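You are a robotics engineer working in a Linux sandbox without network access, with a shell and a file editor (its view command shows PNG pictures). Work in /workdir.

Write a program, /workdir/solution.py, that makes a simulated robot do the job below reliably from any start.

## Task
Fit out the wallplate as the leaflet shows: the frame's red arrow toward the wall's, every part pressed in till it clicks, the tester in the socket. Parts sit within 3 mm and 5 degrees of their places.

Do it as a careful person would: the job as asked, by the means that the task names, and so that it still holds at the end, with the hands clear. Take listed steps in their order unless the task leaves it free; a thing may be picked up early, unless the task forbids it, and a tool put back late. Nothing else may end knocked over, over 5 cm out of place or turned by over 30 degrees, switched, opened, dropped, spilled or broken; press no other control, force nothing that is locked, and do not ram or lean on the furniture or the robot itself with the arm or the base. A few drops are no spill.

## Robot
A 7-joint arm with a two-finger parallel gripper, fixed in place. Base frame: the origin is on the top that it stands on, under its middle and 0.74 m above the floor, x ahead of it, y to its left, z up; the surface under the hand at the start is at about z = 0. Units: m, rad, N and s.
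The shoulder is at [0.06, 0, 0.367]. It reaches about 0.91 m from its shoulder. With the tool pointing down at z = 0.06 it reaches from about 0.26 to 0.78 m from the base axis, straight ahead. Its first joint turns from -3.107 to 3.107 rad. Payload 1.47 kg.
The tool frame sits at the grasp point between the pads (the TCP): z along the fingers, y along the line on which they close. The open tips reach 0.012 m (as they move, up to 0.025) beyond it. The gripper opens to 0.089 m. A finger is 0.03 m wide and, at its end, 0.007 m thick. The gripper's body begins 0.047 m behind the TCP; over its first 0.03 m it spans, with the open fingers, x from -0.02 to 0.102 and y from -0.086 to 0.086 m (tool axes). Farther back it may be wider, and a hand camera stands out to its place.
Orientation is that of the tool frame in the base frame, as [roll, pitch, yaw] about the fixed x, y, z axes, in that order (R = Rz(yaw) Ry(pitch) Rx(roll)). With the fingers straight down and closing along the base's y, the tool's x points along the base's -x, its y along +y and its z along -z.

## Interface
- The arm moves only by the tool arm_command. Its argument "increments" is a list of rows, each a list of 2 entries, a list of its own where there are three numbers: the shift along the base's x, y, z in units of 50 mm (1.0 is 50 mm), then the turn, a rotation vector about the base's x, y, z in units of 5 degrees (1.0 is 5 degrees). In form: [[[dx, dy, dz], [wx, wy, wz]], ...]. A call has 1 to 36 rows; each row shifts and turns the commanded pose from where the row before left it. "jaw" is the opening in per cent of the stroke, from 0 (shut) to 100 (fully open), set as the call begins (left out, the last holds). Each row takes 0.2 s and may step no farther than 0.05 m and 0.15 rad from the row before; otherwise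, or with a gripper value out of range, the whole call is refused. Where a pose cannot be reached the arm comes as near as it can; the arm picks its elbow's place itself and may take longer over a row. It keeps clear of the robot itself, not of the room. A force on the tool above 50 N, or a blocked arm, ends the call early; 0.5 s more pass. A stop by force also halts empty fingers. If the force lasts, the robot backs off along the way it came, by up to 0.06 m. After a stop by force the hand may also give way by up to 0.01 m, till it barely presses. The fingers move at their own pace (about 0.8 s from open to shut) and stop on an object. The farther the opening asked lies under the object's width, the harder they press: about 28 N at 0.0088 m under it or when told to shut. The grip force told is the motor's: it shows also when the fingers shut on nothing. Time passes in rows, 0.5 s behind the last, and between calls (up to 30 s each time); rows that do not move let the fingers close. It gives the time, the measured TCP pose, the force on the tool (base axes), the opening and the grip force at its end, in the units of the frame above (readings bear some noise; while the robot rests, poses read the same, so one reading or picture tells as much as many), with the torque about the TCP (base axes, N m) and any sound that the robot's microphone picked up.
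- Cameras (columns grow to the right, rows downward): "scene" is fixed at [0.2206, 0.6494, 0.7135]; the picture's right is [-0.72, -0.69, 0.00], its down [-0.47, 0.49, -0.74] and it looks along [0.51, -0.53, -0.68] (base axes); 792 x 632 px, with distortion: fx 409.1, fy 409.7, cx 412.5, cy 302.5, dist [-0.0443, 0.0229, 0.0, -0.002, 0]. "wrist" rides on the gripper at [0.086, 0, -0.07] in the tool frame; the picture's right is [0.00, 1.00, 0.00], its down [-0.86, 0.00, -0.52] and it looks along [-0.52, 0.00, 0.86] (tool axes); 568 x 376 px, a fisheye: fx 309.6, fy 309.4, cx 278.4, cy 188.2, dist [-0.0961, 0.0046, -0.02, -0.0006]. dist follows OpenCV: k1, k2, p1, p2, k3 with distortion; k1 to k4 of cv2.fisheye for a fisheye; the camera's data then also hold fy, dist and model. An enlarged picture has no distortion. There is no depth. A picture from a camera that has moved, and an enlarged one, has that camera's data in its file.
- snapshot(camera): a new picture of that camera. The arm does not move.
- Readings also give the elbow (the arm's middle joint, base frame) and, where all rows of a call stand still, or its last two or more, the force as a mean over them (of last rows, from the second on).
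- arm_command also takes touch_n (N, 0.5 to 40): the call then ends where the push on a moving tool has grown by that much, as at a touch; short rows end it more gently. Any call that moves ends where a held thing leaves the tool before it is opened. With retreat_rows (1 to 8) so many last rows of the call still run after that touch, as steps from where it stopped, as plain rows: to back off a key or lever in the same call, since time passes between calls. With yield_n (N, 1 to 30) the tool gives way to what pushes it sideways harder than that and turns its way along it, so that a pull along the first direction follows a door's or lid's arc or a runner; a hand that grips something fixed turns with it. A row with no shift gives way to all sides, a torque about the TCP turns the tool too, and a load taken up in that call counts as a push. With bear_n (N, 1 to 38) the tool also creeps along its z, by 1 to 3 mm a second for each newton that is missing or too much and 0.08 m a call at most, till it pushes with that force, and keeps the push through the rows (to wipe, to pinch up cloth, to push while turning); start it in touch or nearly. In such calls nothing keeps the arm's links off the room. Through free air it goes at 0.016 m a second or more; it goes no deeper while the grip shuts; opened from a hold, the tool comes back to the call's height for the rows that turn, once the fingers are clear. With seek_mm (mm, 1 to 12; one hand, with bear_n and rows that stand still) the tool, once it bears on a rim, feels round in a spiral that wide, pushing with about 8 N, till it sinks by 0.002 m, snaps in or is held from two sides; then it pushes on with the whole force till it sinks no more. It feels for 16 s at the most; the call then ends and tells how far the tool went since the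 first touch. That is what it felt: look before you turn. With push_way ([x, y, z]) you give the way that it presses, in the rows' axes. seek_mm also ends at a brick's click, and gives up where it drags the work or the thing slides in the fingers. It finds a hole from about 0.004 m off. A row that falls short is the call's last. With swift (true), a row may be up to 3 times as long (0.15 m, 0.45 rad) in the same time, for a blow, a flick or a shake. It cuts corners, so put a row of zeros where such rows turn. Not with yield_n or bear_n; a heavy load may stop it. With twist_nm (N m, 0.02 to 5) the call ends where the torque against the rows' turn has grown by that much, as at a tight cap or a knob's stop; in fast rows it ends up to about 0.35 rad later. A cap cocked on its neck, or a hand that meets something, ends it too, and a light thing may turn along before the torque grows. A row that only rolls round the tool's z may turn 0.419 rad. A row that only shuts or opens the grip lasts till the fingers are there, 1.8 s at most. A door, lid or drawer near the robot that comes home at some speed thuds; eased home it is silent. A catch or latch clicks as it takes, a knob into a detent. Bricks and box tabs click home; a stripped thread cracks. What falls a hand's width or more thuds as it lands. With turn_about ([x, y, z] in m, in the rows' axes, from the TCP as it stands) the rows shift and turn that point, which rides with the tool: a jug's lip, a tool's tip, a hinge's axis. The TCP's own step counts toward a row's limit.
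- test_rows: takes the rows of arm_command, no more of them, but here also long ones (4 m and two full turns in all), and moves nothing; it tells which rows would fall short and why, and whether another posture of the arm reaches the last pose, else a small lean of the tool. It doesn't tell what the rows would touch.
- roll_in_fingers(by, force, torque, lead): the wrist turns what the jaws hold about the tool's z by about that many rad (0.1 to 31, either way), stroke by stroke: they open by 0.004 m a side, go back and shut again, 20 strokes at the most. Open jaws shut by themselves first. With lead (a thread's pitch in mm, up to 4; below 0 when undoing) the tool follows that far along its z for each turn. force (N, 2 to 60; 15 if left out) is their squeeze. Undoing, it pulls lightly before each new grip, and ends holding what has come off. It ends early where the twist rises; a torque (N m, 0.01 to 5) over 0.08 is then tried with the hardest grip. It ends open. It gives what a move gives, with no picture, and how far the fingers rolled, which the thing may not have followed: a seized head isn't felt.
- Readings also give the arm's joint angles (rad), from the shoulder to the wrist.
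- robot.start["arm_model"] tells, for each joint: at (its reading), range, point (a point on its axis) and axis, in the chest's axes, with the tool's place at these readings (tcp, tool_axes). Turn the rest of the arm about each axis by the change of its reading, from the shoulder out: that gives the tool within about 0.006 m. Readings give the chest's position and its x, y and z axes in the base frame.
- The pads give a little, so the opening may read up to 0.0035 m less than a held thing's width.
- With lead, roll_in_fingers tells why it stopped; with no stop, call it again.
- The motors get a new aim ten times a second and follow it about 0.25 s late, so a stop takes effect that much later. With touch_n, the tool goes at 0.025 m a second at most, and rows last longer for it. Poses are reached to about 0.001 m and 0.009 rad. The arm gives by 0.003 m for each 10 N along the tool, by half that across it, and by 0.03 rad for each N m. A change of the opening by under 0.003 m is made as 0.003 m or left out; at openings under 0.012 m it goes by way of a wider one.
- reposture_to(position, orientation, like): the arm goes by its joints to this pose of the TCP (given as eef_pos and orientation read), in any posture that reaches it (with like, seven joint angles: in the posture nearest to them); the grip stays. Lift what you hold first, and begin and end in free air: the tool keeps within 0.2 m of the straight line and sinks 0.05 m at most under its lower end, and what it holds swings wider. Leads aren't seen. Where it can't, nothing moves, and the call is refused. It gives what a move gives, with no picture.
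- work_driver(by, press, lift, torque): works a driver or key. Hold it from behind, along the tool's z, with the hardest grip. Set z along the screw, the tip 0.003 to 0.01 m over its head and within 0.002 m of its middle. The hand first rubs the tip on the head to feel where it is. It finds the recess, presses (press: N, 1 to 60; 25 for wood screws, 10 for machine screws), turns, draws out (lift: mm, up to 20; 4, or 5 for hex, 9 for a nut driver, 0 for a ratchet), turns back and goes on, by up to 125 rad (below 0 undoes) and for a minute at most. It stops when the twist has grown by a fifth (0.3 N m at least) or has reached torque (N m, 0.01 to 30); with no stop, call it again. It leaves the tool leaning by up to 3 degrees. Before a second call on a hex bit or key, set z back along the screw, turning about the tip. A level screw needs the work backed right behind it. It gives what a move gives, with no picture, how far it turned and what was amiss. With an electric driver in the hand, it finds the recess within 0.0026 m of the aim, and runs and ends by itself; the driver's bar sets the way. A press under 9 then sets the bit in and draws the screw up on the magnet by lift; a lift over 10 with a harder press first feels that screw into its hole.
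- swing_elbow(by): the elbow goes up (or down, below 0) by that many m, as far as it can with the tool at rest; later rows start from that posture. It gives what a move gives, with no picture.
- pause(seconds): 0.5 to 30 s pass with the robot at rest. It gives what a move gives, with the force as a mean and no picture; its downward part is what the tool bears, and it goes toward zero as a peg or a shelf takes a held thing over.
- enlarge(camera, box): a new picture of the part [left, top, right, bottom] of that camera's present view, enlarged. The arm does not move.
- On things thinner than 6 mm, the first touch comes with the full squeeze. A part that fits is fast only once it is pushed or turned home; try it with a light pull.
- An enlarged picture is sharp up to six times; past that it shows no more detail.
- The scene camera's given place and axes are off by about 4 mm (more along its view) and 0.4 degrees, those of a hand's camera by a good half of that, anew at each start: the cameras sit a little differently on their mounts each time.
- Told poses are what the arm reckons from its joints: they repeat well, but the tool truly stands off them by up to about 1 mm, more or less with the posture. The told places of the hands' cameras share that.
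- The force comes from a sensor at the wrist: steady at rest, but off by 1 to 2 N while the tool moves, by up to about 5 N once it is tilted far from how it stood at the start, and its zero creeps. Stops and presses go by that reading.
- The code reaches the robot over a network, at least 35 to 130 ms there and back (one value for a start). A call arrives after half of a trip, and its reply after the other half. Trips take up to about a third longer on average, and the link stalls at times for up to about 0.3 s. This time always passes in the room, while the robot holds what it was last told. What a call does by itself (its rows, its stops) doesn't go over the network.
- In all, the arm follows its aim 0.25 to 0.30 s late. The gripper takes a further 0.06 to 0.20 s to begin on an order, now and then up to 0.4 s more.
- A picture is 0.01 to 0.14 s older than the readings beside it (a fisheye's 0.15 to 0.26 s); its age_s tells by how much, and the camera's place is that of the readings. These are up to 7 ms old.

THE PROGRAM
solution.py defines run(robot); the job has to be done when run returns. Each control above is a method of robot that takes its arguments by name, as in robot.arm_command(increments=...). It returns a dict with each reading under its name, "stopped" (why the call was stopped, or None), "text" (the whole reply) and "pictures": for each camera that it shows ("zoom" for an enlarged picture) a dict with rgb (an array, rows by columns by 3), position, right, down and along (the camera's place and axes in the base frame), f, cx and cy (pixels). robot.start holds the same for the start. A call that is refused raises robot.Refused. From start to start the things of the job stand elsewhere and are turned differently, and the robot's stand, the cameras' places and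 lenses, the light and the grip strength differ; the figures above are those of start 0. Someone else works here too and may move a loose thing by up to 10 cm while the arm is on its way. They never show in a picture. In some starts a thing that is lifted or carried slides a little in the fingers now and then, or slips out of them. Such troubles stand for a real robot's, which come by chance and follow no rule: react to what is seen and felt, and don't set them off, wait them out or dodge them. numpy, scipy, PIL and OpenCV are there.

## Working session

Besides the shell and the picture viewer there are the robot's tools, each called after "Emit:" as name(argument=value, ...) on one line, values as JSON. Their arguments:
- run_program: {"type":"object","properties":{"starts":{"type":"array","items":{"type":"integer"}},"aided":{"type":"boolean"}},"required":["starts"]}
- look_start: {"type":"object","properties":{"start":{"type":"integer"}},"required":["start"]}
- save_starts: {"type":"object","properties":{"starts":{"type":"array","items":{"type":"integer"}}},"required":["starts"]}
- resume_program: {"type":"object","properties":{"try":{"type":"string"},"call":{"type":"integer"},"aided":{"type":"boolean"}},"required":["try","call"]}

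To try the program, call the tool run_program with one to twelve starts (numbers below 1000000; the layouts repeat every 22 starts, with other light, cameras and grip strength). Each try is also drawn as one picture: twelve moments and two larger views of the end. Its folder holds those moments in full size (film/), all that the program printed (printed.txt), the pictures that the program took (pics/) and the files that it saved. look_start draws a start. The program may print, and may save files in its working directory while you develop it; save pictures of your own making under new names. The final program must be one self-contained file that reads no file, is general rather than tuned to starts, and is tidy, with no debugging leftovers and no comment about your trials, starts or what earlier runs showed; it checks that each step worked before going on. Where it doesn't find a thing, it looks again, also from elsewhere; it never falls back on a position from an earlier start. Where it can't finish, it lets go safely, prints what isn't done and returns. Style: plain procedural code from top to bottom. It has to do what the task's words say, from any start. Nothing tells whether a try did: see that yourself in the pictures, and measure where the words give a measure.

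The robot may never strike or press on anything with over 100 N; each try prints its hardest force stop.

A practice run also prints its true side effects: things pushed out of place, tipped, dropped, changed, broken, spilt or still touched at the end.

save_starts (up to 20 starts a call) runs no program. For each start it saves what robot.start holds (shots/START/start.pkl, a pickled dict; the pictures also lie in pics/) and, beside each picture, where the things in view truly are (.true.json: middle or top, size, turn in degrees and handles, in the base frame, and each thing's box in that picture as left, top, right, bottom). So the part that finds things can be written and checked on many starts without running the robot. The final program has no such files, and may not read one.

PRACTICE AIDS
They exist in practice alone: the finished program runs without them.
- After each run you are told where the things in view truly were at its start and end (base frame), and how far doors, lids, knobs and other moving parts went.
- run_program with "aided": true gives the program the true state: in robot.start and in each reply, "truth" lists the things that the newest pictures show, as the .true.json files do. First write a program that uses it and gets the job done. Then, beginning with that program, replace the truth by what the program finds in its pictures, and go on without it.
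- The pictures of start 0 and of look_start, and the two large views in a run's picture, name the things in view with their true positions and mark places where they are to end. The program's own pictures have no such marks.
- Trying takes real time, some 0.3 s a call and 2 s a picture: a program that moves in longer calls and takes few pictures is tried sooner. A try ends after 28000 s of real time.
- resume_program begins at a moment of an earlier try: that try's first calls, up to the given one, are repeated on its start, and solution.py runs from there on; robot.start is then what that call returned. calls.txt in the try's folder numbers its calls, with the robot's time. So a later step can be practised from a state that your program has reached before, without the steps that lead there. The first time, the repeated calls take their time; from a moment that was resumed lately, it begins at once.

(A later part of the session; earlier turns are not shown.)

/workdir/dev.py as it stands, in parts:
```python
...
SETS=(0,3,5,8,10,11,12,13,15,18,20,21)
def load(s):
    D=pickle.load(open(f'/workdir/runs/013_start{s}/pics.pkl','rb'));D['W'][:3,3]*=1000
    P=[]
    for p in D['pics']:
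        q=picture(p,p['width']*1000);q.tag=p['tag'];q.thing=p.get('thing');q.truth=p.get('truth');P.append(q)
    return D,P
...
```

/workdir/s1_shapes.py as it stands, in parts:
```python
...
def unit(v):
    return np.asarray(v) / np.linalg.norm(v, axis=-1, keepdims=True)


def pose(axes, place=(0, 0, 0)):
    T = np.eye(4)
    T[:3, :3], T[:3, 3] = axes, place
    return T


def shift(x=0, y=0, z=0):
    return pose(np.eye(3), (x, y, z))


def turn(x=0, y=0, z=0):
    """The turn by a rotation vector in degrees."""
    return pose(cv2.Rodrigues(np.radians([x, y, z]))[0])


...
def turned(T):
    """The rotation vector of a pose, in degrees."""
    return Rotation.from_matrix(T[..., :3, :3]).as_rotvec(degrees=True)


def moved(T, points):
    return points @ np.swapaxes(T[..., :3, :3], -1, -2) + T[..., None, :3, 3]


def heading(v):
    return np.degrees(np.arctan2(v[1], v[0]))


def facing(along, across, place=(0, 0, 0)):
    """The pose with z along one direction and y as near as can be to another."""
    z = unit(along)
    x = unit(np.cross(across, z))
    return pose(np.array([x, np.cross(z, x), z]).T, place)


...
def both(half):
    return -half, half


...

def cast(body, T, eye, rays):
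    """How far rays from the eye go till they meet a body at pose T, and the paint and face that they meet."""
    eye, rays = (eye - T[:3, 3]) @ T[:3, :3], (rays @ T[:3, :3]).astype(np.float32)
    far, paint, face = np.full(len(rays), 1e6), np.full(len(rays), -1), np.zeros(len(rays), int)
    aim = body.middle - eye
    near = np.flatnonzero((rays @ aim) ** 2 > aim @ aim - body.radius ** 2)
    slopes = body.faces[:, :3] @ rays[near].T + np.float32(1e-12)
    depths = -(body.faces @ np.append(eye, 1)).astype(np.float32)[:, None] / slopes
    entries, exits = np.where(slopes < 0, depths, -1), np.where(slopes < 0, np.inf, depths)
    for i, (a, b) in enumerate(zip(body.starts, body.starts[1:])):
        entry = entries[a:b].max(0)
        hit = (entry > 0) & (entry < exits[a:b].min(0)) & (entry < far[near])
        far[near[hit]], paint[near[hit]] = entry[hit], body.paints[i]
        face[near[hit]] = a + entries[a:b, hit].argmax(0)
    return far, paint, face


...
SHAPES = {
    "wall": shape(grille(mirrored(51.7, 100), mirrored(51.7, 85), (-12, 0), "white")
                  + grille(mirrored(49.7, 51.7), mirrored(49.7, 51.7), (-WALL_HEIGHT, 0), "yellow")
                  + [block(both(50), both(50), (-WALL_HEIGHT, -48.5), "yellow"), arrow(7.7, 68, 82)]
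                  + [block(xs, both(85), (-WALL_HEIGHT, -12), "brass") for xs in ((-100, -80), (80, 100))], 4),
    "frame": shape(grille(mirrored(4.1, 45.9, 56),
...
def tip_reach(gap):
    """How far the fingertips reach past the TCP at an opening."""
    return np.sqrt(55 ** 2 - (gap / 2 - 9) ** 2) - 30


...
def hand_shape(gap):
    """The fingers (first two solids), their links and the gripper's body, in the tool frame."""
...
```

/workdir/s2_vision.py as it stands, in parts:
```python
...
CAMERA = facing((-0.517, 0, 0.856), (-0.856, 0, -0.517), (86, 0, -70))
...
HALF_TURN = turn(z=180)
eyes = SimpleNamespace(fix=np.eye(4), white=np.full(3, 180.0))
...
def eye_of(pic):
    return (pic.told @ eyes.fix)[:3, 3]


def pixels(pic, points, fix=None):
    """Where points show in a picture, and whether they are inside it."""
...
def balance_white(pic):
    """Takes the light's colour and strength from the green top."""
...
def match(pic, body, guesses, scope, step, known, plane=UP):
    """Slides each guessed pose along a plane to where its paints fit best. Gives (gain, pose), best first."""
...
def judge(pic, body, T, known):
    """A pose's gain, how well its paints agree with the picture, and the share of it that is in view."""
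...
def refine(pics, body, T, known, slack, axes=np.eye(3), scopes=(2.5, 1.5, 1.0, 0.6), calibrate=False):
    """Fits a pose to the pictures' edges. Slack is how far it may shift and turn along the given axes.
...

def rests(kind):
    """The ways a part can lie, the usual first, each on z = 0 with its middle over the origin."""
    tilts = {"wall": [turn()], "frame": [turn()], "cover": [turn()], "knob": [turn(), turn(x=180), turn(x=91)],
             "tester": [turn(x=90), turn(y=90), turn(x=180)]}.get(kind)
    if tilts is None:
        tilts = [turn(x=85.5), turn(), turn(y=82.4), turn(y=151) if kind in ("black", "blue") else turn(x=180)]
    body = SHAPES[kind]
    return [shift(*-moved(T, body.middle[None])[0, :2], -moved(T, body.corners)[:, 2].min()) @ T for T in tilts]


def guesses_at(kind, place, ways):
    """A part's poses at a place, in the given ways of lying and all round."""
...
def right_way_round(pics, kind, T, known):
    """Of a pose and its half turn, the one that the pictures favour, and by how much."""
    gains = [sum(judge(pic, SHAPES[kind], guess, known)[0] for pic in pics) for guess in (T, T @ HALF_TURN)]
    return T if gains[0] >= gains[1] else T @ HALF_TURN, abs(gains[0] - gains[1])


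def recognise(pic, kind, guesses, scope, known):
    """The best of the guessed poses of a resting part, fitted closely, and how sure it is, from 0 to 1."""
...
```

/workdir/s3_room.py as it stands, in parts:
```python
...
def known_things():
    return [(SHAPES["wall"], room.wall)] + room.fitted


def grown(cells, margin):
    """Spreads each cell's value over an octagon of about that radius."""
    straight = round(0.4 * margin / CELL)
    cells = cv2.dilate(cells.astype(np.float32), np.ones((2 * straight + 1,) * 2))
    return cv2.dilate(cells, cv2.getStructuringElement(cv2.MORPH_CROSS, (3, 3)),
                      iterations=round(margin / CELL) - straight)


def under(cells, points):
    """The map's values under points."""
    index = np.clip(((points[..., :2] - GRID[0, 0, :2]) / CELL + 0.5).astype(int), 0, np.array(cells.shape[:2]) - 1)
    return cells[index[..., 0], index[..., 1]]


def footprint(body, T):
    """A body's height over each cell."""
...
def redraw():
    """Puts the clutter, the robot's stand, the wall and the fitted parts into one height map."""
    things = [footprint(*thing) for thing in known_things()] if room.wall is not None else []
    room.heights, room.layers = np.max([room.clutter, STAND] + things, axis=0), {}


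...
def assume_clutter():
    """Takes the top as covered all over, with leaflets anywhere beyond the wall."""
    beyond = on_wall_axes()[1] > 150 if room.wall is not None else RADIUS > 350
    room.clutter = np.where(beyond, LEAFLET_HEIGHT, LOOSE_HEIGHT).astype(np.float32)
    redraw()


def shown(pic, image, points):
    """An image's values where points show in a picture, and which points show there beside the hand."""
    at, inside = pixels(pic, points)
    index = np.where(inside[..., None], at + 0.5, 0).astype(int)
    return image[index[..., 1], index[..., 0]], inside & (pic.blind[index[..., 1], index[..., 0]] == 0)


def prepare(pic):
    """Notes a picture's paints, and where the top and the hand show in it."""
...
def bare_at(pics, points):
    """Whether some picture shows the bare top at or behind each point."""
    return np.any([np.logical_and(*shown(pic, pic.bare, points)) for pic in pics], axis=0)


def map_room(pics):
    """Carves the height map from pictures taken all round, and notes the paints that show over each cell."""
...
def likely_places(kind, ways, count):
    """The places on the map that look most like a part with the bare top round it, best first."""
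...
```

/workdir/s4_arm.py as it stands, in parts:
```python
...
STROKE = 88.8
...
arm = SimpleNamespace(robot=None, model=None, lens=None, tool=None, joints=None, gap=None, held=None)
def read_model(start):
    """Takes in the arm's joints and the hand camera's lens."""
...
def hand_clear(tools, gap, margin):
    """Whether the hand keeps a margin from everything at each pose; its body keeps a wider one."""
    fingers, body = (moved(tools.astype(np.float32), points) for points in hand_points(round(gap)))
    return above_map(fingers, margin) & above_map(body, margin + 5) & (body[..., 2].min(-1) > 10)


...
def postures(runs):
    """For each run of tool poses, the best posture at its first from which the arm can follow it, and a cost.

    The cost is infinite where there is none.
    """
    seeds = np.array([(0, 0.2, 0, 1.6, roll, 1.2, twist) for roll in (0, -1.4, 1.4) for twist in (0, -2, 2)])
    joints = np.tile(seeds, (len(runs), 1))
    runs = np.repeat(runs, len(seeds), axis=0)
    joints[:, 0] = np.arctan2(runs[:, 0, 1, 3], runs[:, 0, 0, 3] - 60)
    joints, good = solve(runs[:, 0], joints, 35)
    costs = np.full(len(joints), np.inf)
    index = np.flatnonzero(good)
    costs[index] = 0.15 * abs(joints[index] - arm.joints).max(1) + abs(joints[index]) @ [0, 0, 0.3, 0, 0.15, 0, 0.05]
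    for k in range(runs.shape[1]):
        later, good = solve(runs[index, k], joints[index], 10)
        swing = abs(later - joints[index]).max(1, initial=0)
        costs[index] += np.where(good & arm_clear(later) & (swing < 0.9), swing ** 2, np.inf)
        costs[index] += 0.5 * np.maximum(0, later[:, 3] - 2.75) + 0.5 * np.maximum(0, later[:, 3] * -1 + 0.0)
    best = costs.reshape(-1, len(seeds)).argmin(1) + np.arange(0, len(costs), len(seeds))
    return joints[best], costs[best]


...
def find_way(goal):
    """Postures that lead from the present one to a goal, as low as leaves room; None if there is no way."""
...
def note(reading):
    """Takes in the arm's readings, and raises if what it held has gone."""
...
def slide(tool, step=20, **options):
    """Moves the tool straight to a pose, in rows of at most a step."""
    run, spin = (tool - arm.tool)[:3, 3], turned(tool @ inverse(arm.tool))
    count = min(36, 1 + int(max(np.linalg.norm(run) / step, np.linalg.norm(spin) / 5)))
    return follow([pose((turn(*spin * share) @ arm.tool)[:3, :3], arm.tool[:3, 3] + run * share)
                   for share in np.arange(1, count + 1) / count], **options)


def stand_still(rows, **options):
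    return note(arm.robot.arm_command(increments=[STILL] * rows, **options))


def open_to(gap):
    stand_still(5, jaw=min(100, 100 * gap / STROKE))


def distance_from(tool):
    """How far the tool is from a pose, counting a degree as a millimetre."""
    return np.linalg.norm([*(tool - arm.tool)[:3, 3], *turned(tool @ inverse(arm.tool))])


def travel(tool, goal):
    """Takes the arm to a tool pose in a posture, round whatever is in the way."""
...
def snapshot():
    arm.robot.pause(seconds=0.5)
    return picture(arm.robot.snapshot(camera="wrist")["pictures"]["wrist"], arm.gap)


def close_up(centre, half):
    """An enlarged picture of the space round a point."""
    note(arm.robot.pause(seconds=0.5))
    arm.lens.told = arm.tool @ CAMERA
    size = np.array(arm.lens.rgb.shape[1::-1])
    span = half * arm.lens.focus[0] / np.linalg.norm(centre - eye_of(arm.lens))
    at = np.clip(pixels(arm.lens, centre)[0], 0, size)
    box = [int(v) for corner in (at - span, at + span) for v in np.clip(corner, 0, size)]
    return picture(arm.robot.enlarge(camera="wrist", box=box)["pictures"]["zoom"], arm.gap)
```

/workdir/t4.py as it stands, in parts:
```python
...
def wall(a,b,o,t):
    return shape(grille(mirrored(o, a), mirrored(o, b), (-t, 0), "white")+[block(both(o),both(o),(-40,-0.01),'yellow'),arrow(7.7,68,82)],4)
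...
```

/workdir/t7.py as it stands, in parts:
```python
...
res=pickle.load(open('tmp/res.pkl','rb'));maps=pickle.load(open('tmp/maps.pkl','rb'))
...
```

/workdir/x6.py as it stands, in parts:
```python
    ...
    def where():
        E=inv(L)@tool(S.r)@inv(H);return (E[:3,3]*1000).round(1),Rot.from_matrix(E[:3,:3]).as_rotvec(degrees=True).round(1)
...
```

```bash
cd /workdir && python3 - <<'E'
s=open('s2_vision.py').read()
old=s[s.index('def rests(kind):'):s.index('    body = SHAPES[kind]\n    return [shift(*-moved')]
new='''def rests(kind):
    """The ways a part can lie, the handiest first, each on z = 0 with its middle over the origin."""
    if kind in MODULES:
        tilts = [turn(), turn(x=85.5), turn(y=82.4), turn(y=151) if kind in ("black", "blue") else turn(x=180)]
    else:
        tilts = {"knob": [turn(), turn(x=91), turn(x=180)],
                 "tester": [turn(x=90), turn(y=90), turn(x=180)]}.get(kind, [turn()])
'''
s=s.replace(old,new);open('s2_vision.py','w').write(s)
s=open('s4_arm.py').read()
s=s.replace("        costs[index] += 0.5 * np.maximum(0, later[:, 3] - 2.75) + 0.5 * np.maximum(0, later[:, 3] * -1 + 0.0)\n","        costs[index] += 2 * np.maximum(0, 0.35 - abs(later[:, 5]))\n")
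open('s4_arm.py','w').write(s)
E
cat > s5_plan.py <<'E'


# ---------------------------------------------------------------- choosing grasps and moves

LEANS = (0, 15, -15, 30, -30, 45, -45, 55, -55)
BACK_OFF, LIFT = 70, 60
X, Y, Z = np.eye(3)


def pinch(point, axis, width, depth, cost=0.0, play=16, fitting=-1, leans=LEANS):
    """A place to grip a part. The tips go a depth past the point, with some play between the open jaws.

    Fitting is the most that the tool may lean from the part's axis when this grip puts it in its seat.
    """
    return SimpleNamespace(point=np.array(point, float), axis=np.array(axis), width=width, depth=depth, cost=cost,
                           play=play, fitting=fitting, leans=leans)


def module_pinches(kind):
    front = SHAPES[kind].corners[:, 2].max()
    return [pinch((0, 0, 6), X, 42, 3, fitting=2, leans=(0,)), pinch((0, 0, 0.75), X, 46.9, 5),
            pinch((0, 0, (front - 22) / 2), Z, front + 22, 6, cost=1), pinch((0, 0, 4), Y, 23.6, 5, cost=1)]


PINCHES = {
    "frame": [pinch((x, 0, -4), Y, 27.6, 5, play=9, fitting=31, leans=LEANS[:7]) for x in both(25)]
    + [pinch((x, y, -2.5), Y, 21, 6, cost=2, play=9, leans=LEANS[:7]) for x in both(25) for y in both(45.5)]
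    + [pinch((0, y, -2.5), X, 8.2, 2, cost=1.5, leans=LEANS[5:]) for y in (-24.4, 0, 24.4)],
    "cover": [pinch((0, 0, -1), X, 6.2, 2.5, fitting=2, leans=(0,)), pinch((0, 0, -3), X, 6.2, 4, cost=0.5)]
    + [pinch((x, y, -3), Y, 24.9, 4, cost=2) for x in both(25) for y in both(49.5)],
    "tester": [pinch((0, 0, 32), X, 38, 8, fitting=47), pinch((0, 0, 32), Y, 22, 8, cost=0.3, fitting=47)],
    "knob": [pinch((0, 0, 9), turn(z=angle)[:3, 0], 20, 5, fitting=16) for angle in range(0, 180, 30)],
    **{kind: module_pinches(kind) for kind in MODULES},
}


def raised(T, height):
    return shift(z=height) @ T


def backed(T, distance):
    return T @ shift(z=-distance)


def lean_of(tool):
    return np.degrees(np.arccos(np.clip(-tool[2, 2], -1, 1)))


def grasps(kind, T):
    """All grasps of a part at pose T that keep the fingers off what it lies on."""
    floor = moved(T, SHAPES[kind].corners)[:, 2].min()
    found = []
    for place in PINCHES[kind]:
        axis = T[:3, :3] @ place.axis
        if abs(axis[2]) > 0.2 or (place.fitting == 2 and T[2, 2] < 0.99):
            continue
        down = unit(axis * axis[2] - UP)
        side = np.cross(axis, down)
        for lean, sign in itertools.product(np.radians(place.leans), both(1)):
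            along, across = np.cos(lean) * down + np.sin(lean) * side, np.cos(lean) * side - np.sin(lean) * down
            tips = moved(T, place.point[None])[0] + place.depth * along + 10 * np.sin(lean) * across
            tips[2] = max(tips[2], floor + 2.5 + 14.5 * abs(np.sin(lean)))
            tool = backed(facing(along, sign * axis, tips), tip_reach(place.width))
            found.append(SimpleNamespace(pinch=place, tool=tool, grip=inverse(T) @ tool, cost=place.cost))
    return found


def room_for(tool, place):
    """The opening with which the hand can come to a pose and leave it, and a cost for a tight fit; or None."""
    tools = np.array([backed(tool, distance) for distance in (0, 15, 40, BACK_OFF)])
    for play, margin, cost in ((16, 10, 0), (16, 5, 0.3), (10, 2.5, 1), (7, 0, 3)):
        gap = place.width + min(play, place.play)
        if hand_clear(tools, gap, margin).all():
            return gap, cost + (lean_of(tool) / 50) ** 2
    return None


def reachable_grasps(kind, T):
    """The grasps for which there is room and a posture, each with its opening and cost."""
    roomy = [(grasp, *space) for grasp in grasps(kind, T) if (space := room_for(grasp.tool, grasp.pinch))]
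    if not roomy:
        return []
    runs = [(backed(grasp.tool, BACK_OFF), grasp.tool, raised(grasp.tool, LIFT)) for grasp, _, _ in roomy]
    for (grasp, gap, cost), joints, strain in zip(roomy, *postures(np.array(runs))):
        grasp.gap, grasp.joints, grasp.cost = gap, joints, grasp.cost + cost + strain
    return [grasp for grasp, _, _ in roomy if np.isfinite(grasp.cost)]


def reachable_moves(moves):
    """Of moves that end with a run of tool poses, those that the arm can make, cheapest first."""
    if not moves:
        return []
    for move, joints, strain in zip(moves, *postures(np.array([move.run for move in moves]))):
        move.joints, move.cost = joints, move.cost + strain
    return sorted((move for move in moves if np.isfinite(move.cost)), key=lambda move: move.cost)


def fitting_move(options, seat):
    """The best way to put a part into its seat with one of these grasps, or None."""
    moves = []
    for grasp, angle in itertools.product(options, seat.turns):
        goal = room.wall @ seat.pose @ turn(z=angle)
        tool = goal @ grasp.grip
        run = raised(tool, seat.entry + 25), tool, backed(tool, BACK_OFF)
        if lean_of(tool) < grasp.pinch.fitting and hand_clear(np.array(run[::2]), grasp.gap, 5).all():
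            moves.append(SimpleNamespace(grasp=grasp, goal=goal, run=run, fits=True,
                                         cost=grasp.cost + (lean_of(tool) / 35) ** 2))
    return next(iter(reachable_moves(moves)), None)


def free_spots(kind, near):
    """A few roomy places on the top, within easy reach."""
    free = room.table & (room.heights == 0)
    space = cv2.distanceTransform(np.uint8(free), cv2.DIST_L2, 5) * CELL - SHAPES[kind].radius
    costs = (np.maximum(0, 70 - space) / 20 + np.maximum(0, abs(RADIUS - 490) - 80) / 40
             + np.linalg.norm(GRID[..., :2] - near[:2], axis=-1) / 400 + np.where(space < 10, np.inf, 0))
    spots = []
    while len(spots) < 4 and np.isfinite(costs.min()):
        spots.append((GRID.reshape(-1, 3)[costs.argmin()].astype(float), costs.min()))
        costs[np.linalg.norm(GRID - spots[-1][0], axis=-1) < 70] = np.inf
    return spots


def resting_moves(kind, options, rest, near):
    """The ways to set a part down at a free spot, lying in a given way, with one of these grasps."""
    moves = []
    for grasp, lying in itertools.product(options, (rest, rest @ HALF_TURN)[:1 + (abs(rest[2, 2]) < 0.99)]):
        tool = lying @ grasp.grip
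        tips = moved(tool, hand_shape(round(grasp.pinch.width)).corners)[:, 2].min()
        if lean_of(tool) < 60 and abs(tool[2, 1]) < 0.2 and tips > 1:
            moves.append((grasp, lying))
    roomy = []
    for (spot, cost), (grasp, lying), angle in itertools.product(free_spots(kind, near), moves[:6], range(0, 360, 30)):
        goal = shift(*spot) @ turn(z=angle) @ lying
        tool = goal @ grasp.grip
        if space := room_for(tool, grasp.pinch):
            roomy.append(SimpleNamespace(grasp=grasp, goal=goal, gap=space[0], fits=False,
                                         run=(raised(tool, LIFT), tool, backed(tool, BACK_OFF)),
                                         cost=grasp.cost + cost + space[1]))
    return reachable_moves(sorted(roomy, key=lambda move: move.cost)[:100])


def next_move(kind, T, seat, fit=True, shunt=True):
    """The next move for a part: into its seat, or else to a handier way of lying, or else to a handier place."""
    options = sorted(reachable_grasps(kind, T), key=lambda grasp: grasp.cost)
    if not options:
        return None
    if fit and (move := fitting_move(options, seat)):
        return move
    ways = rests(kind)
    now = np.argmax([abs(rest[2, :2]) @ abs(T[2, :2]) + rest[2, 2] * T[2, 2] for rest in ways])
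    for rest in ways[:now]:
        if moves := resting_moves(kind, options, rest, T[:3, 3]):
            return moves[0]
    tried = []
    for move in resting_moves(kind, options, ways[now], T[:3, 3]) if shunt else []:
        if len(tried) < 24 and not any(np.allclose(move.goal, goal) for goal in tried):
            tried.append(move.goal)
            if next_move(kind, move.goal, seat, shunt=False):
                return move
    return None
E
cat > s6_job.py <<'E'


# ---------------------------------------------------------------- finding things

SURE = 0.45


def go_to_best(tools, costs):
    """Travels to the cheapest of these tool poses that can be reached, and tells whether there was one."""
    clear = hand_clear(tools, arm.gap, 15)
    if not clear.any():
        return False
    tools = tools[clear]
    joints, strains = postures(tools[:, None])
    costs = np.array(costs)[clear] + strains
    for best in np.argsort(costs)[:3]:
        if np.isfinite(costs[best]) and find_way(joints[best]):
            travel(tools[best], joints[best])
            return True
    return False


def overlook(azimuth, radius, height):
    """A wide picture from high up: straight down, or back toward the robot when close to it. None if out of reach."""
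    eye = moved(shift(x=60) @ turn(z=azimuth), np.array([(radius, 0, height)]))[0]
    if room.wall is not None:
        eye -= room.wall[:3, 1] * max(0, (eye - room.wall[:3, 3]) @ room.wall[:3, 1] - 170)
    tools = [shift(*eye) @ turn(z=azimuth + aside) @ turn(y=-31 * (radius > 400)) @ turn(x=180) @ shift(*-CAMERA[:3, 3])
             for aside in (0, 20, -20)]
    if not go_to_best(np.array(tools), (0, 1, 1)):
        return None
    return snapshot()


def look_at(centre, half, earlier=(), slant=15):
    """An enlarged picture of the space round a point, from about that slant and unlike the earlier pictures."""
    outward = shift(*centre) @ turn(z=heading(centre - 60 * X))
    tools = np.array([outward @ turn(x=aside, y=-lean) @ turn(z=roll) @ turn(x=180) @ shift(-25, 0, -90 - 0.6 * half)
                      for lean in (-20, 0, 20, 40, 55) for aside in (-25, 0, 25) for roll in range(0, 360, 45)])
    cameras = tools @ CAMERA
    costs = ((np.degrees(np.arccos(unit(cameras[:, :3, 3] - centre)[:, 2])) - slant) / 15) ** 2
    for pic in earlier:
        costs += 5 * np.exp(-(np.linalg.norm(turned(inverse(pic.told) @ cameras), axis=1) / 60) ** 2)
    if not go_to_best(tools, costs):
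        raise RuntimeError("there is no place to look from")
    return close_up(centre, half)


def wall_in(pic):
    """The wall's rough pose in a wide picture, by its yellow box, and how well it fits."""
    prepare(pic)
    fits, seen = shown(pic, pic.fits, GRID + 35 * UP)
    yellow = cv2.GaussianBlur(fits[..., PAINT["yellow"]] * seen, (0, 0), 30 / CELL)
    places = sorted(GRID[(yellow >= grown(yellow, 80)) & (yellow > 0.2)], key=lambda place: -under(yellow, place))
    found = [match(pic, SHAPES["wall"], guesses_at("wall", place, rests("wall")), 40, 5, [])[0] for place in places[:4]]
    gain, T = max(found, key=lambda item: item[0], default=(0, None))
    return T, gain / (200 * 170)


def find_wall():
    """Finds the wall, and fits its pose and the camera's mount to close views from all round."""
    ahead = heading(arm.tool[:3, 3] - 60 * X)
    for aside in (0, 40, -40, 80, -80):
        pic = overlook(ahead + aside, 480, 500)
        if pic is None:
            continue
        balance_white(pic)
        T, fit = wall_in(pic)
        if fit > 0.15:
            break
    else:
        raise RuntimeError("the wall is nowhere to be seen")
    pics = [close_up(T[:3, 3], 160)]
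    T = recognise(pics[0], "wall", [T], 15, [])[0]
    room.wall = right_way_round(pics, "wall", T, [])[0]
    assume_clutter()
    for _ in range(4):
        pics.append(look_at(T[:3, 3], 130, pics[1:], slant=22))
    T, outline = refine(pics, SHAPES["wall"], T, [], (5, 5, 0.03, 0.05, 0.05, 5), scopes=(5, 3, 2, 1.2, 0.8),
                        calibrate=True)
    room.wall, margin = right_way_round(pics, "wall", T, [])
    print("wall", room.wall[:3, 3].round(1), turned(room.wall).round(2), round(fit, 2), round(outline, 2), round(margin), eyes.fix[:3, 3].round(1), turned(eyes.fix).round(2))  # DEV
    if outline < 0.2:
        raise RuntimeError("the wall could not be measured")


def survey():
    """Maps the top round the wall."""
    ahead = heading(room.wall[:3, 3] - 60 * X)
    open_to(STROKE)
    pics = [overlook(ahead + aside, radius, 420) for aside, radius in
            ((-45, 370), (0, 370), (45, 370), (40, 480), (22, 620), (0, 550), (-25, 550), (-40, 480))]
    map_room([pic for pic in pics if pic is not None])


def forget(kind, T, pic):
    """Clears a part off the map, with whatever the picture shows to be bare top round it."""
    near = np.linalg.norm(GRID[..., :2] - moved(T, SHAPES[kind].middle[None])[0, :2], axis=-1) < SHAPES[kind].radius + 35
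    prepare(pic)
    hidden = np.zeros_like(near)
    hidden[near] = cast(SHAPES[kind], T, eye_of(pic), unit(GRID[near] - eye_of(pic)))[1] >= 0
    gone = grown(hidden | (footprint(SHAPES[kind], T) > 0), 5) > 0
    gone[near] |= bare_at([pic], GRID[near])
    room.clutter[gone] = 0
    room.paints[gone] = np.eye(len(PAINTS))[PAINT["top"]]
    redraw()


def identify(pic, kind, guesses, scope):
    """A part's pose among the guesses, or None if the picture shows something else there."""
    T, quality = recognise(pic, kind, guesses, scope, known_things())
    rivals = MODULES if kind in MODULES else [kind]
    best = max(rivals, key=lambda rival: judge(pic, SHAPES[rival], T, known_things())[0])
    print("  identify", kind, best, round(quality, 2), T[:3, 3].round(1), turned(T).round(0))  # DEV
    return T if quality > SURE and best == kind else None


def examine(kind, place, ways, scope=20):
    """Looks for a part at a place, and gives its pose, or None. A keyed part is viewed till its way round is plain."""
    half = SHAPES[kind].radius + scope + 10
    pics = [look_at(place + 12 * UP, half)]
    T = identify(pics[0], kind, guesses_at(kind, place, ways), scope)
    if T is None:
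        return None
    forget(kind, T, pics[0])
    if kind in ("frame", "tester") or (kind == "red" and T[2, 2] > 0.99):
        T, margin = right_way_round(pics, kind, T, known_things())
        print("  margin", round(margin))  # DEV
        while margin < 25 and len(pics) < 4:
            pics.append(look_at(T[:3, 3], half, pics, slant=45 if kind == "tester" else 10))
            T = refine(pics, SHAPES[kind], T, known_things(), (2, 2, 0.5, 0.5, 0.5, 2))[0]
            T, margin = right_way_round(pics, kind, T, known_things())
            print("  margin", round(margin))  # DEV
    return T


def find(kind):
    """Goes through the likely places on the map till it finds a part."""
    for place in likely_places(kind, rests(kind), 5):
        if (T := examine(kind, place, rests(kind))) is not None:
            return T
    raise RuntimeError(f"the {kind} part was not found")


# ---------------------------------------------------------------- handling

def pick(kind, T, grasp):
    """Takes a part and lifts it. Gives its new pose instead if a last look shows it well off the planned one."""
    open_to(grasp.gap)
    travel(backed(grasp.tool, BACK_OFF), grasp.joints)
    pic = close_up(moved(T, SHAPES[kind].middle[None])[0], SHAPES[kind].radius + 20)
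    seen = identify(pic, kind, [T], 10)
    if seen is None:
        raise RuntimeError(f"the {kind} part is no longer where it was")
    if kind == "knob" and T[2, 2] > 0.99:
        seen = pose(T[:3, :3], seen[:3, 3])
    tool = seen @ grasp.grip
    slide(backed(tool, 40))
    slide(tool, step=5, touch_n=4)
    if distance_from(tool) > 3:
        raise RuntimeError(f"the fingers met something on their way to the {kind} part")
    stand_still(6, jaw=0)
    if not max(grasp.pinch.width - 4, 1.5) < arm.gap < grasp.pinch.width + 2:
        raise RuntimeError(f"the fingers did not close on the {kind} part as they should")
    held = inverse(arm.tool) @ seen
    held[1, 3] = inverse(grasp.grip)[1, 3]
    arm.held = SimpleNamespace(kind=kind, width=grasp.pinch.width, gap=grasp.gap, pose=held)
    slide(raised(arm.tool, LIFT))


def check_hold():
    """Measures how the part sits between the fingers."""
    body = SHAPES[arm.held.kind]
    T = arm.tool @ arm.held.pose
    pic = close_up(moved(T, body.middle[None])[0], body.radius + 15)
    seen, outline = refine([pic], body, T, known_things(), (3, 0.5, 1.5, 0.5, 5, 1), arm.tool[:3, :3], (4, 2.5, 1.5, 1, 0.6))
    d = inverse(arm.tool) @ seen @ inverse(arm.held.pose)  # DEV
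    print("  hold", round(outline, 2), (inverse(arm.tool) @ seen - arm.held.pose)[:3, 3].round(1), turned(d).round(1))  # DEV
    arm.held.pose = inverse(arm.tool) @ seen


def release(gap):
    """Opens the fingers and draws them back."""
    arm.held = None
    open_to(gap)
    slide(backed(arm.tool, BACK_OFF))


def set_down(move):
    """Stands the held part at the move's goal."""
    travel(move.run[0], move.joints)
    check_hold()
    tool = move.goal @ inverse(arm.held.pose)
    slide(raised(tool, 12))
    slide(raised(tool, -6), step=2, touch_n=2)
    print("  set", (arm.tool - tool)[:3, 3].round(1))  # DEV
    release(move.gap)


def insert(move, seat):
    """Feels the held part into its seat and pushes it till it clicks."""
    kind = arm.held.kind
    travel(move.run[0], move.joints)
    for _ in range(3):
        check_hold()
        tool = move.goal @ inverse(arm.held.pose)
        off = lambda: (inverse(room.wall)[:3, :3] @ (arm.tool - tool)[:3, 3]).round(1)  # DEV
        slide(raised(tool, seat.entry + 5))
        r = slide(raised(tool, 4.5 if kind == "cover" else -1), step=2, touch_n=3)
        print("  touch", off(), r["stopped"], r.get("heard"))  # DEV
        if kind == "cover":
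            release(arm.held.width + 8)
            return press(kind, seat)
        for _ in range(2):
            if arm.tool[2, 3] - tool[2, 3] > 3.5:
                r = stand_still(5, bear_n=5, seek_mm=3, push_way=[0, 0, -1])
                print("  seek", off(), r["stopped"], r.get("heard"))  # DEV
        if arm.tool[2, 3] - tool[2, 3] < 3.5:
            for force in (12, 20, 30):
                r = stand_still(10, bear_n=force, push_way=[0, 0, -1])
                print("  push", force, off(), r["stopped"], r.get("heard"), r["contact_force"])  # DEV
                if r.get("heard"):
                    break
            stand_still(8, bear_n=2, push_way=[0, 0, -1])
            print("  eased", off())  # DEV
            release(arm.held.width + 3.5)
            return
        slide(raised(tool, seat.entry + 25))
    raise RuntimeError(f"the {kind} part would not go into its seat")


def press(kind, seat):
    pass


# ---------------------------------------------------------------- the job

def seat_for(kind, x, y, z, entry, turns=(0, 180)):
    """Where a part ends on the wall, how far above that it may first touch, and the turns that it may have."""
    return SimpleNamespace(kind=kind, pose=shift(x, y, z), entry=entry, turns=turns)


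STEPS = [
    seat_for("frame", 0, 0, 2.5, 10, (0,)),
    seat_for("black", -25, -24.4, 2.5, 23), seat_for("yellow", -25, 0, 2.5, 31), seat_for("white", -25, 24.4, 2.5, 31),
    seat_for("red", 25, -24.4, 2.5, 31, (0,)), seat_for("white", 25, 0, 2.5, 31), seat_for("blue", 25, 24.4, 2.5, 31),
    seat_for("cover", 0, 0, 11, 12),
    seat_for("tester", 25, -24.4, 3, 28, (0,)),
    seat_for("knob", 25, 24.4, 12, 10, range(0, 360, 45)),
]


def bring(seat, T, fit=True):
    """Moves a part from pose T toward its seat, with as many regrips as it takes."""
    for _ in range(5):
        move = next_move(seat.kind, T, seat, fit)
        if move is None:
            raise RuntimeError(f"there is no way to take the {seat.kind} part")
        print("  move", move.fits, round(move.cost, 1), "lean", round(lean_of(move.grasp.tool)), round(lean_of(move.run[1])), "gap", move.grasp.gap, move.goal[:3, 3].round())  # DEV
        pick(seat.kind, T, move.grasp)
        if move.fits:
            insert(move, seat)
            room.fitted.append((SHAPES[seat.kind], move.goal))
            return redraw()
        set_down(move)
        if not fit:
            return None
        T = examine(seat.kind, move.goal[:3, 3] * (1, 1, 0), rests(seat.kind))
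        if T is None:
            raise RuntimeError(f"the {seat.kind} part is not where it was set down")
    raise RuntimeError(f"the {seat.kind} part could not be turned to fit")


def run(robot):
    arm.robot = robot
    read_model(robot.start)
    note(robot.start)
    assume_clutter()
    slide(raised(arm.tool, max(0, 340 - arm.tool[2, 3])))
    find_wall()
    survey()
    for seat in STEPS:
        checkpoint(seat)  # DEV
        bring(seat, find(seat.kind))
E
cat > t10.py <<'E'
# offline planning test with the dataset's maps and recognised poses
from t7 import *
ONLY=[int(a) for a in sys.argv[1:]] or SETS
for s in ONLY:
    D,P=load(s);m=maps[s];room.wall=res[s]['W'];eyes.fix=res[s]['fix'];eyes.white=res[s]['white'];room.fitted=[]
    room.clutter=m['clutter'].astype(np.float32);room.table=m['table'];room.paints=m['paints'].astype(np.float32);redraw()
    read_model(D['start']);note(D['start']);arm.joints=np.array([0,0,0,1.5,0,1.5,0.])
    parts=dict(res[s]['parts']);line='';t0=time.time()
    steps=STEPS if s not in(3,11) else [STEPS[8]]+STEPS[:8]+STEPS[9:]
    for seat in steps:
        i=[i for i,v in parts.items() if v[0]==seat.kind][0];k,T,q=parts.pop(i);forget(k,T,P[i]);line+=' '+k[:3]+':'
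        for n in range(4):
            mv=next_move(k,T,seat,fit=not(seat is steps[0] and k=='tester' and n==0))
            if mv is None: line+='FAIL';break
            line+='%s%d/%d(%.1f)'%('F' if mv.fits else 's',lean_of(mv.grasp.tool),lean_of(mv.run[1]),mv.cost)
            if mv.fits:
                if k!='tester' or s not in(3,11): room.fitted.append((SHAPES[k],mv.goal));redraw()
                break
            T=mv.goal
    print(s,line,round(time.time()-t0),flush=True)
E
python3 t10.py
```

```text
0  fra:F0/0(0.8) bla:s55/30(3.1)F0/0(0.6) yel:s0/0(1.1)s29/55(2.7)F0/0(0.5) whi:s15/15(6.2)s45/40(2.4)F0/0(0.7) red:s15/15(1.0)s29/55(2.5)F0/0(0.8) whi:s0/0(0.9)s29/55(2.7)F0/0(0.5) blu:FAIL cov:F0/0(1.2) tes:FAIL kno:F15/14(0.6) 17
3  tes:FAIL fra:F0/0(0.7) bla:s45/40(2.6)F0/0(0.5) yel:s0/0(0.6)s45/40(2.7)F0/0(0.6) whi:s4/4(2.7)s29/55(2.6)F0/0(0.4) red:s55/30(3.9)F0/0(0.6) whi:s15/15(3.0)s45/40(2.4)F0/0(0.7) blu:s0/0(1.9)s29/55(2.4)F0/0(0.4) cov:F0/0(0.9) kno:F15/14(1.1) 14
5  fra:F0/0(0.6) bla:s15/15(0.9)s45/40(2.5)F0/0(0.6) yel:s0/0(0.9)s29/55(6.0)F0/0(0.5) whi:s30/30(1.5)s45/40(2.4)F0/0(0.7) red:s45/40(2.9)F0/0(0.6) whi:s0/0(0.7)s29/55(2.9)F0/0(0.4) blu:s45/45(5.0)s45/40(2.5)F0/0(0.6) cov:F0/0(1.3) tes:FAIL kno:F15/14(1.7) 18
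8  fra:s15/14(5.8)F0/0(0.5) bla:s30/55(4.3)F0/0(0.8) yel:s0/0(4.6)s45/40(2.5)F0/0(0.7) whi:s30/55(6.7)F0/0(0.8) red:s30/55(3.7)F0/0(0.7) whi:s30/30(2.5)s45/40(2.4)F0/0(0.6) blu:s45/40(2.6)F0/0(0.6) cov:F0/0(1.3) tes:FAIL kno:F15/14(0.6) 16
10  fra:F0/0(0.4) bla:FAIL yel:s30/29(2.2)s45/40(2.6)F0/0(0.5) whi:s15/14(1.9)s45/40(2.6)F0/0(0.5) red:s15/15(1.4)s29/55(2.9)F0/0(0.8) whi:s45/40(2.5)F0/0(0.6) blu:FAIL cov:F0/0(1.0) tes:FAIL kno:F15/15(1.1) 16
11  tes:FAIL fra:F0/0(0.7) bla:s0/0(1.7)s29/55(3.2)F0/0(0.4) yel:s30/55(3.6)F0/0(0.4) whi:s15/15(1.1)s29/55(3.1)F0/0(0.8) red:s15/14(1.6)s29/55(2.6)F0/0(0.7) whi:s15/14(1.4)s29/55(2.6)F0/0(0.4) blu:s15/14(1.4)s45/40(2.4)F0/0(0.7) cov:F0/0(1.1) kno:F15/14(0.6) 18
12  fra:F0/0(0.5) bla:s30/55(2.5)F0/0(0.4) yel:s45/45(5.2)s45/40(5.5)F0/0(0.5) whi:s15/15(0.7)s29/55(3.4)F0/0(0.6) red:FAIL whi:s15/15(1.3)s29/55(3.4)F0/0(0.8) blu:FAIL cov:F0/0(1.2) tes:FAIL kno:F15/14(1.2) 11
13  fra:F0/0(0.6) bla:s45/40(2.7)F0/0(0.6) yel:s0/0(1.0)s29/55(2.8)F0/0(0.6) whi:s15/15(3.3)s29/55(2.8)F0/0(0.7) red:s45/40(3.0)F0/0(0.6) whi:s45/40(3.1)F0/0(0.6) blu:s30/55(2.5)F0/0(0.4) cov:F0/0(2.4) tes:FAIL kno:F15/14(0.6) 16
15  fra:s45/45(8.5)F0/0(0.6) bla:s30/55(2.8)F0/0(0.6) yel:s45/40(2.5)F0/0(0.6) whi:s30/55(2.6)F0/0(0.7) red:s15/15(2.5)s45/40(5.6)F0/0(0.6) whi:s45/40(2.6)F0/0(0.6) blu:s15/14(3.1)s29/55(2.5)F0/0(0.8) cov:F0/0(1.0) tes:FAIL kno:F0/0(0.5) 17
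18  fra:F0/0(0.8) bla:s15/15(2.2)s45/40(3.4)F0/0(0.7) yel:s45/40(2.5)F0/0(0.6) whi:s0/0(1.5)s29/55(2.5)F0/0(0.6) red:s45/40(3.6)F0/0(0.9) whi:s15/15(1.2)s29/55(3.7)F0/0(0.9) blu:s15/14(1.3)s45/40(3.0)F0/0(0.8) cov:F0/0(1.8) tes:FAIL kno:F15/14(2.8) 13
20  fra:F0/0(0.4) bla:s45/40(4.1)F0/0(0.6) yel:s0/0(0.7)s45/40(2.6)F0/0(0.6) whi:s15/14(1.7)s29/55(2.5)F0/0(0.7) red:s0/0(1.8)s45/40(2.6)F0/0(0.6) whi:s45/40(3.6)F0/0(0.6) blu:s15/15(1.3)s29/55(3.1)F0/0(0.4) cov:F0/0(1.2) tes:FAIL kno:F0/0(0.6) 15
21  fra:F0/0(0.8) bla:s0/0(0.6)s29/55(2.7)F0/0(0.4) yel:s15/15(1.3)s45/40(2.3)F0/0(0.6) whi:s45/40(2.6)F0/0(0.7) red:FAIL whi:s0/0(0.9)s29/55(3.2)F0/0(0.5) blu:s15/14(3.9)s29/55(2.5)F0/0(0.7) cov:F0/0(1.1) tes:FAIL kno:F15/15(1.2) 14
```

```bash
cd /workdir && cat > t11.py <<'E'
from t7 import *
def setup(s):
    D,P=load(s);m=maps[s];room.wall=res[s]['W'];eyes.fix=res[s]['fix'];eyes.white=res[s]['white'];room.fitted=[]
    room.clutter=m['clutter'].astype(np.float32);room.table=m['table'];room.paints=m['paints'].astype(np.float32);redraw()
    read_model(D['start']);note(D['start']);arm.joints=np.array([0,0,0,1.5,0,1.5,0.]);return P
if __name__=='__main__':
  for s,k in ((0,'tester'),(3,'tester'),(0,'blue'),(10,'black'),(10,'blue'),(12,'red'),(12,'blue'),(21,'red')):
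    P=setup(s);i=[i for i,v in res[s]['parts'].items() if v[0]==k][0];T=res[s]['parts'][i][1];forget(k,T,P[i])
    G=grasps(k,T);R=[g for g in G if room_for(g.tool,g.pinch)];O=reachable_grasps(k,T)
    L=inverse(room.wall)@T
    print(s,k,L[:3,3].round(),'z->',L[:3,2].round(2),len(G),len(R),len(O),[(round(lean_of(g.tool)),g.pinch.width,round(g.cost,1)) for g in O][:8])
    if k=='tester' and O:
        for g in O:
            tool=room.wall@STEPS[8].pose@g.grip
            if lean_of(tool)<50: print('   ',lean_of(tool),hand_clear(np.array([raised(tool,53),backed(tool,70)]),g.gap,5),postures(np.array([[tool]]))[1])
E
python3 t11.py
```

```text
0 tester [ 166. -140.  -41.] z-> [-0.66 -0.75 -0.  ] 18 8 8 [(0, 38, np.float64(1.3)), (0, 38, np.float64(1.7)), (15, 38, np.float64(0.7)), (15, 38, np.float64(1.1)), (15, 38, np.float64(1.3)), (15, 38, np.float64(1.7)), (30, 38, np.float64(1.6)), (45, 38, np.float64(3.6))]
3 tester [ -9.  22. -37.] z-> [ 0.95 -0.32  0.  ] 18 0 0 []
0 blue [ 16. 118. -41.] z-> [0.8  0.6  0.08] 36 0 0 []
10 black [ -88. -108.  -41.] z-> [-0.37  0.93  0.08] 36 0 0 []
10 blue [ 31. 122. -40.] z-> [-0.98 -0.16  0.08] 36 1 1 [(16, np.float64(40.5), np.float64(2.5))]
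12 red [  2. 121. -41.] z-> [-0.55 -0.83  0.08] 36 0 0 []
12 blue [  -8. -106.  -40.] z-> [0.61 0.79 0.08] 36 0 0 []
21 red [   4. -110.  -41.] z-> [ 0.71 -0.7   0.08] 36 0 0 []
```

```bash
cd /workdir && cat > devtail.py <<'E'


import pickle, time, traceback
class Counted:
    def __init__(self, robot): self.r, self.n, self.start, self.Refused = robot, 0, robot.start, robot.Refused
    def __getattr__(self, name):
        def call(**kw):
            self.n += 1
            try: rep = getattr(self.r, name)(**kw)
            except self.Refused as x:
                print('    REFUSED', self.n, name, str(x)[:90]); raise
            if 't' in rep: self.t = rep['t']
            if 'truth' in rep and rep['truth']: self.truth = rep['truth']
            if rep.get('stopped') and 'touch' not in rep['stopped']: print('    STOP', self.n, name, rep['stopped'][:160])
            if rep.get('heard') and rep['heard'] != 'snap': print('    HEARD', self.n, name, rep['heard'])
            return rep
        return call
def checkpoint(seat):
    i = [k for k, s in enumerate(STEPS) if s is seat][0] if seat is not None else 'x'
    print('STEP', i, getattr(seat, 'kind', ''), 'call', arm.robot.n, 't', round(arm.robot.t), 'cpu', round(time.process_time()), flush=True)
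    pickle.dump(dict(eyes=vars(eyes), model=arm.model, lens=arm.lens, n=arm.robot.n, wall=room.wall, fitted=[([k for k in SHAPES if SHAPES[k] is b][0], T) for b, T in room.fitted],
                     clutter=room.clutter.astype(np.uint16), table=room.table,
                     paints=None if room.paints is None else cv2.imencode('.png', np.uint8(room.paints.reshape(500, -1) * 255))[1]), open(f'state{i}.pkl', 'wb'))
def restore(path):
    d = pickle.load(open(path, 'rb')); vars(eyes).update(d['eyes']); arm.model, arm.lens = d['model'], d['lens']
    room.wall, room.fitted, room.clutter, room.table = d['wall'], [(SHAPES[k], T) for k, T in d['fitted']], d['clutter'].astype(np.float32), d['table']
    if d['paints'] is not None: room.paints = cv2.imdecode(d['paints'], 0).reshape(500, 720, -1).astype(np.float32) / 255
    redraw(); return d
real_run = run
def run(robot):
    np.set_printoptions(suppress=True, linewidth=200)
    robot = arm.robot = Counted(robot)
    try: (experiment if 'experiment' in globals() else real_run)(robot)
    except Exception: print(traceback.format_exc()[-900:])
    print('END call', robot.n, 't', round(getattr(robot, 't', 0)), 'cpu', round(time.process_time()))
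E
cat > mk.sh <<'E'
#!/bin/bash
# mk.sh [experiment.py]: dev build;  mk.sh final: clean build
cd /workdir
if [ "$1" = final ]; then cat s[0-9]_*.py | grep -v '# DEV$' > solution.py; else cat s[0-9]_*.py $1 devtail.py > solution.py; fi
python3 -m py_compile solution.py && wc -l solution.py
E
chmod +x mk.sh
cat > e1.py <<'E'

def experiment(robot):
    read_model(robot.start);note(robot.start);assume_clutter()
    slide(raised(arm.tool, max(0, 340 - arm.tool[2, 3])))
    find_wall();checkpoint(None)
    open_to(44)
    D=room.wall@turn(x=180)@turn(z=180)
    print(go_to_best(np.array([raised(D,140),raised(D@HALF_TURN,140)]),(0,0)),arm.gap)
    D=pose(arm.tool[:3,:3],room.wall[:3,3])
    for axis,depths in ((1,(3,6,9,14,22,30,38,45)),(0,(5,30,45))):
      for depth in depths:
        C=raised(D,tip_reach(arm.gap)-depth);slide(C);out=[]
        for sg in (1,-1):
            slide(C@shift(*(sg*np.eye(3)[axis]*(25 if axis==1 else 40))),step=1.2,touch_n=2.5)
            out.append((inverse(C)@arm.tool)[axis,3]);slide(C)
        print(axis,depth,np.round(out,1),'half width',round(49.7-(out[0]-out[1])/2-(arm.gap/2 if axis else 0),1),'centre',round(sum(out)/2,1))
    slide(raised(D,150))
E
./mk.sh e1.py
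```

```text
1329 solution.py
```

Emit:
run_program(starts=[0], aided=true)

```text
start 0: the program ran to its end; ended at 10 s after 8 calls; force stops 0; side effects: none; picture: runs/015_start0/film.png
truly, at the start (base frame, m): grey support frame middle [0.365, 0.366, 0.006], turned 55.0 degrees; white switch module middle [0.636, 0.323, 0.011], turned 151.0 degrees; white switch module middle [0.276, 0.04, 0.011], turned -78.0 degrees; blue dimmer module middle [0.567, 0.091, 0.012], turned -8.0 degrees; yellow bell push module middle [0.678, 0.219, 0.011], turned 82.0 degrees; black aerial module middle [0.539, 0.566, 0.012], turned -22.0 degrees; red socket module middle [0.328, 0.244, 0.011], turned 116.0 degrees; white cover plate middle [0.384, -0.144, 0.006], turned -81.0 degrees; white dimmer knob middle [0.376, 0.048, 0.008], turned 77.0 degrees; orange socket tester middle [0.277, 0.179, 0.011], turned -176.0 degrees; leaflet middle [0.709, -0.02, 0.133], turned -137.0 degrees; blue adaptor middle [0.255, -0.184, 0.021], turned -135.0 degrees; pressure gauge middle [0.202, -0.117, 0.023], turned -135.0 degrees; long brown pipe middle [0.202, -0.237, 0.043], turned -135.0 degrees; short brown pipe middle [0.149, -0.184, 0.026], turned -135.0 degrees
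truly, at the end (base frame, m): grey support frame middle [0.365, 0.366, 0.006], turned 55.0 degrees; white switch module middle [0.636, 0.323, 0.011], turned 151.0 degrees; white switch module middle [0.276, 0.04, 0.011], turned -78.0 degrees; blue dimmer module middle [0.567, 0.091, 0.012], turned -8.0 degrees; yellow bell push module middle [0.678, 0.219, 0.011], turned 82.0 degrees; black aerial module middle [0.539, 0.566, 0.012], turned -22.0 degrees; red socket module middle [0.328, 0.244, 0.011], turned 116.0 degrees; white cover plate middle [0.384, -0.144, 0.006], turned -81.0 degrees; white dimmer knob middle [0.376, 0.048, 0.008], turned 77.0 degrees; orange socket tester middle [0.277, 0.179, 0.011], turned -176.0 degrees; leaflet middle [0.709, -0.02, 0.133], turned -137.0 degrees
Traceback (most recent call last):
  File "solution.py", line 1327, in run
    try: (experiment if 'experiment' in globals() else real_run)(robot)
         ~~~~~~~~~~~~~~~~~~~~~~~~~~~~~~~~~~~~~~~~~~~~~~~~~~~~~~~^^^^^^^
  File "solution.py", line 1282, in experiment
    find_wall();checkpoint(None)
    ~~~~~~~~~^^
  File "solution.py", line 1066, in find_wall
    pics = [close_up(T[:3, 3], 160)]
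            ~~~~~~~~^^^^^^^^^^^^^^^
  File "solution.py", line 831, in close_up
    box = [int(v) for corner in (at - span, at + span) for v in np.clip(corner, 0, size)]
           ~~~^^^
TypeError: only length-1 arrays can be converted to Python scalars

END call 8 t 10 cpu 2
```

```bash
cd /workdir && python3 - <<'E'
import re
s=open('s4_arm.py').read()
s=s.replace("pixels(arm.lens, centre)[0], 0, size)","pixels(arm.lens, centre[None])[0][0], 0, size)");open('s4_arm.py','w').write(s)
s=open('s1_shapes.py').read()
s=s.replace('''def cast(body, T, eye, rays):''','''def middle_of(body, T):
    return T[:3, :3] @ body.middle + T[:3, 3]


def cast(body, T, eye, rays):''');open('s1_shapes.py','w').write(s)
for f in ('s2_vision.py','s3_room.py','s6_job.py'):
    s=open(f).read()
    s=re.sub(r'moved\(([\w\[\]]+), (body|SHAPES\[kind\])\.middle\[None\]\)\[0\]',r'middle_of(\2, \1)',s)
    s=re.sub(r'moved\(([\w\[\]]+), (body|SHAPES\[kind\])\.middle\[None\]\)\[0, :2\]',r'middle_of(\2, \1)[:2]',s)
    open(f,'w').write(s)
E
grep -n "middle\[None" s*.py; ./mk.sh e1.py
```

```text
solution.py:334:    centre = moved(guesses[0], body.middle[None])[0]
solution.py:343:        middle = moved(T, body.middle[None])[0]
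solution.py:358:    view = patch(pic, moved(T, body.middle[None])[0], body.radius, step, known)
solution.py:406:    pivot = pose(axes, moved(T, body.middle[None])[0])
solution.py:448:    return [shift(*-moved(T, body.middle[None])[0, :2], -moved(T, body.corners)[:, 2].min()) @ T for T in tilts]
solution.py:470:        pivot = shift(*moved(rough, body.middle[None])[0])
solution.py:513:    eye = moved(T, body.middle[None])[0] + 5000 * UP
solution.py:1091:    near = np.linalg.norm(GRID[..., :2] - moved(T, SHAPES[kind].middle[None])[0, :2], axis=-1) < SHAPES[kind].radius + 35
solution.py:1144:    pic = close_up(moved(T, SHAPES[kind].middle[None])[0], SHAPES[kind].radius + 20)
solution.py:1168:    pic = close_up(moved(T, body.middle[None])[0], body.radius + 15)
1333 solution.py
```

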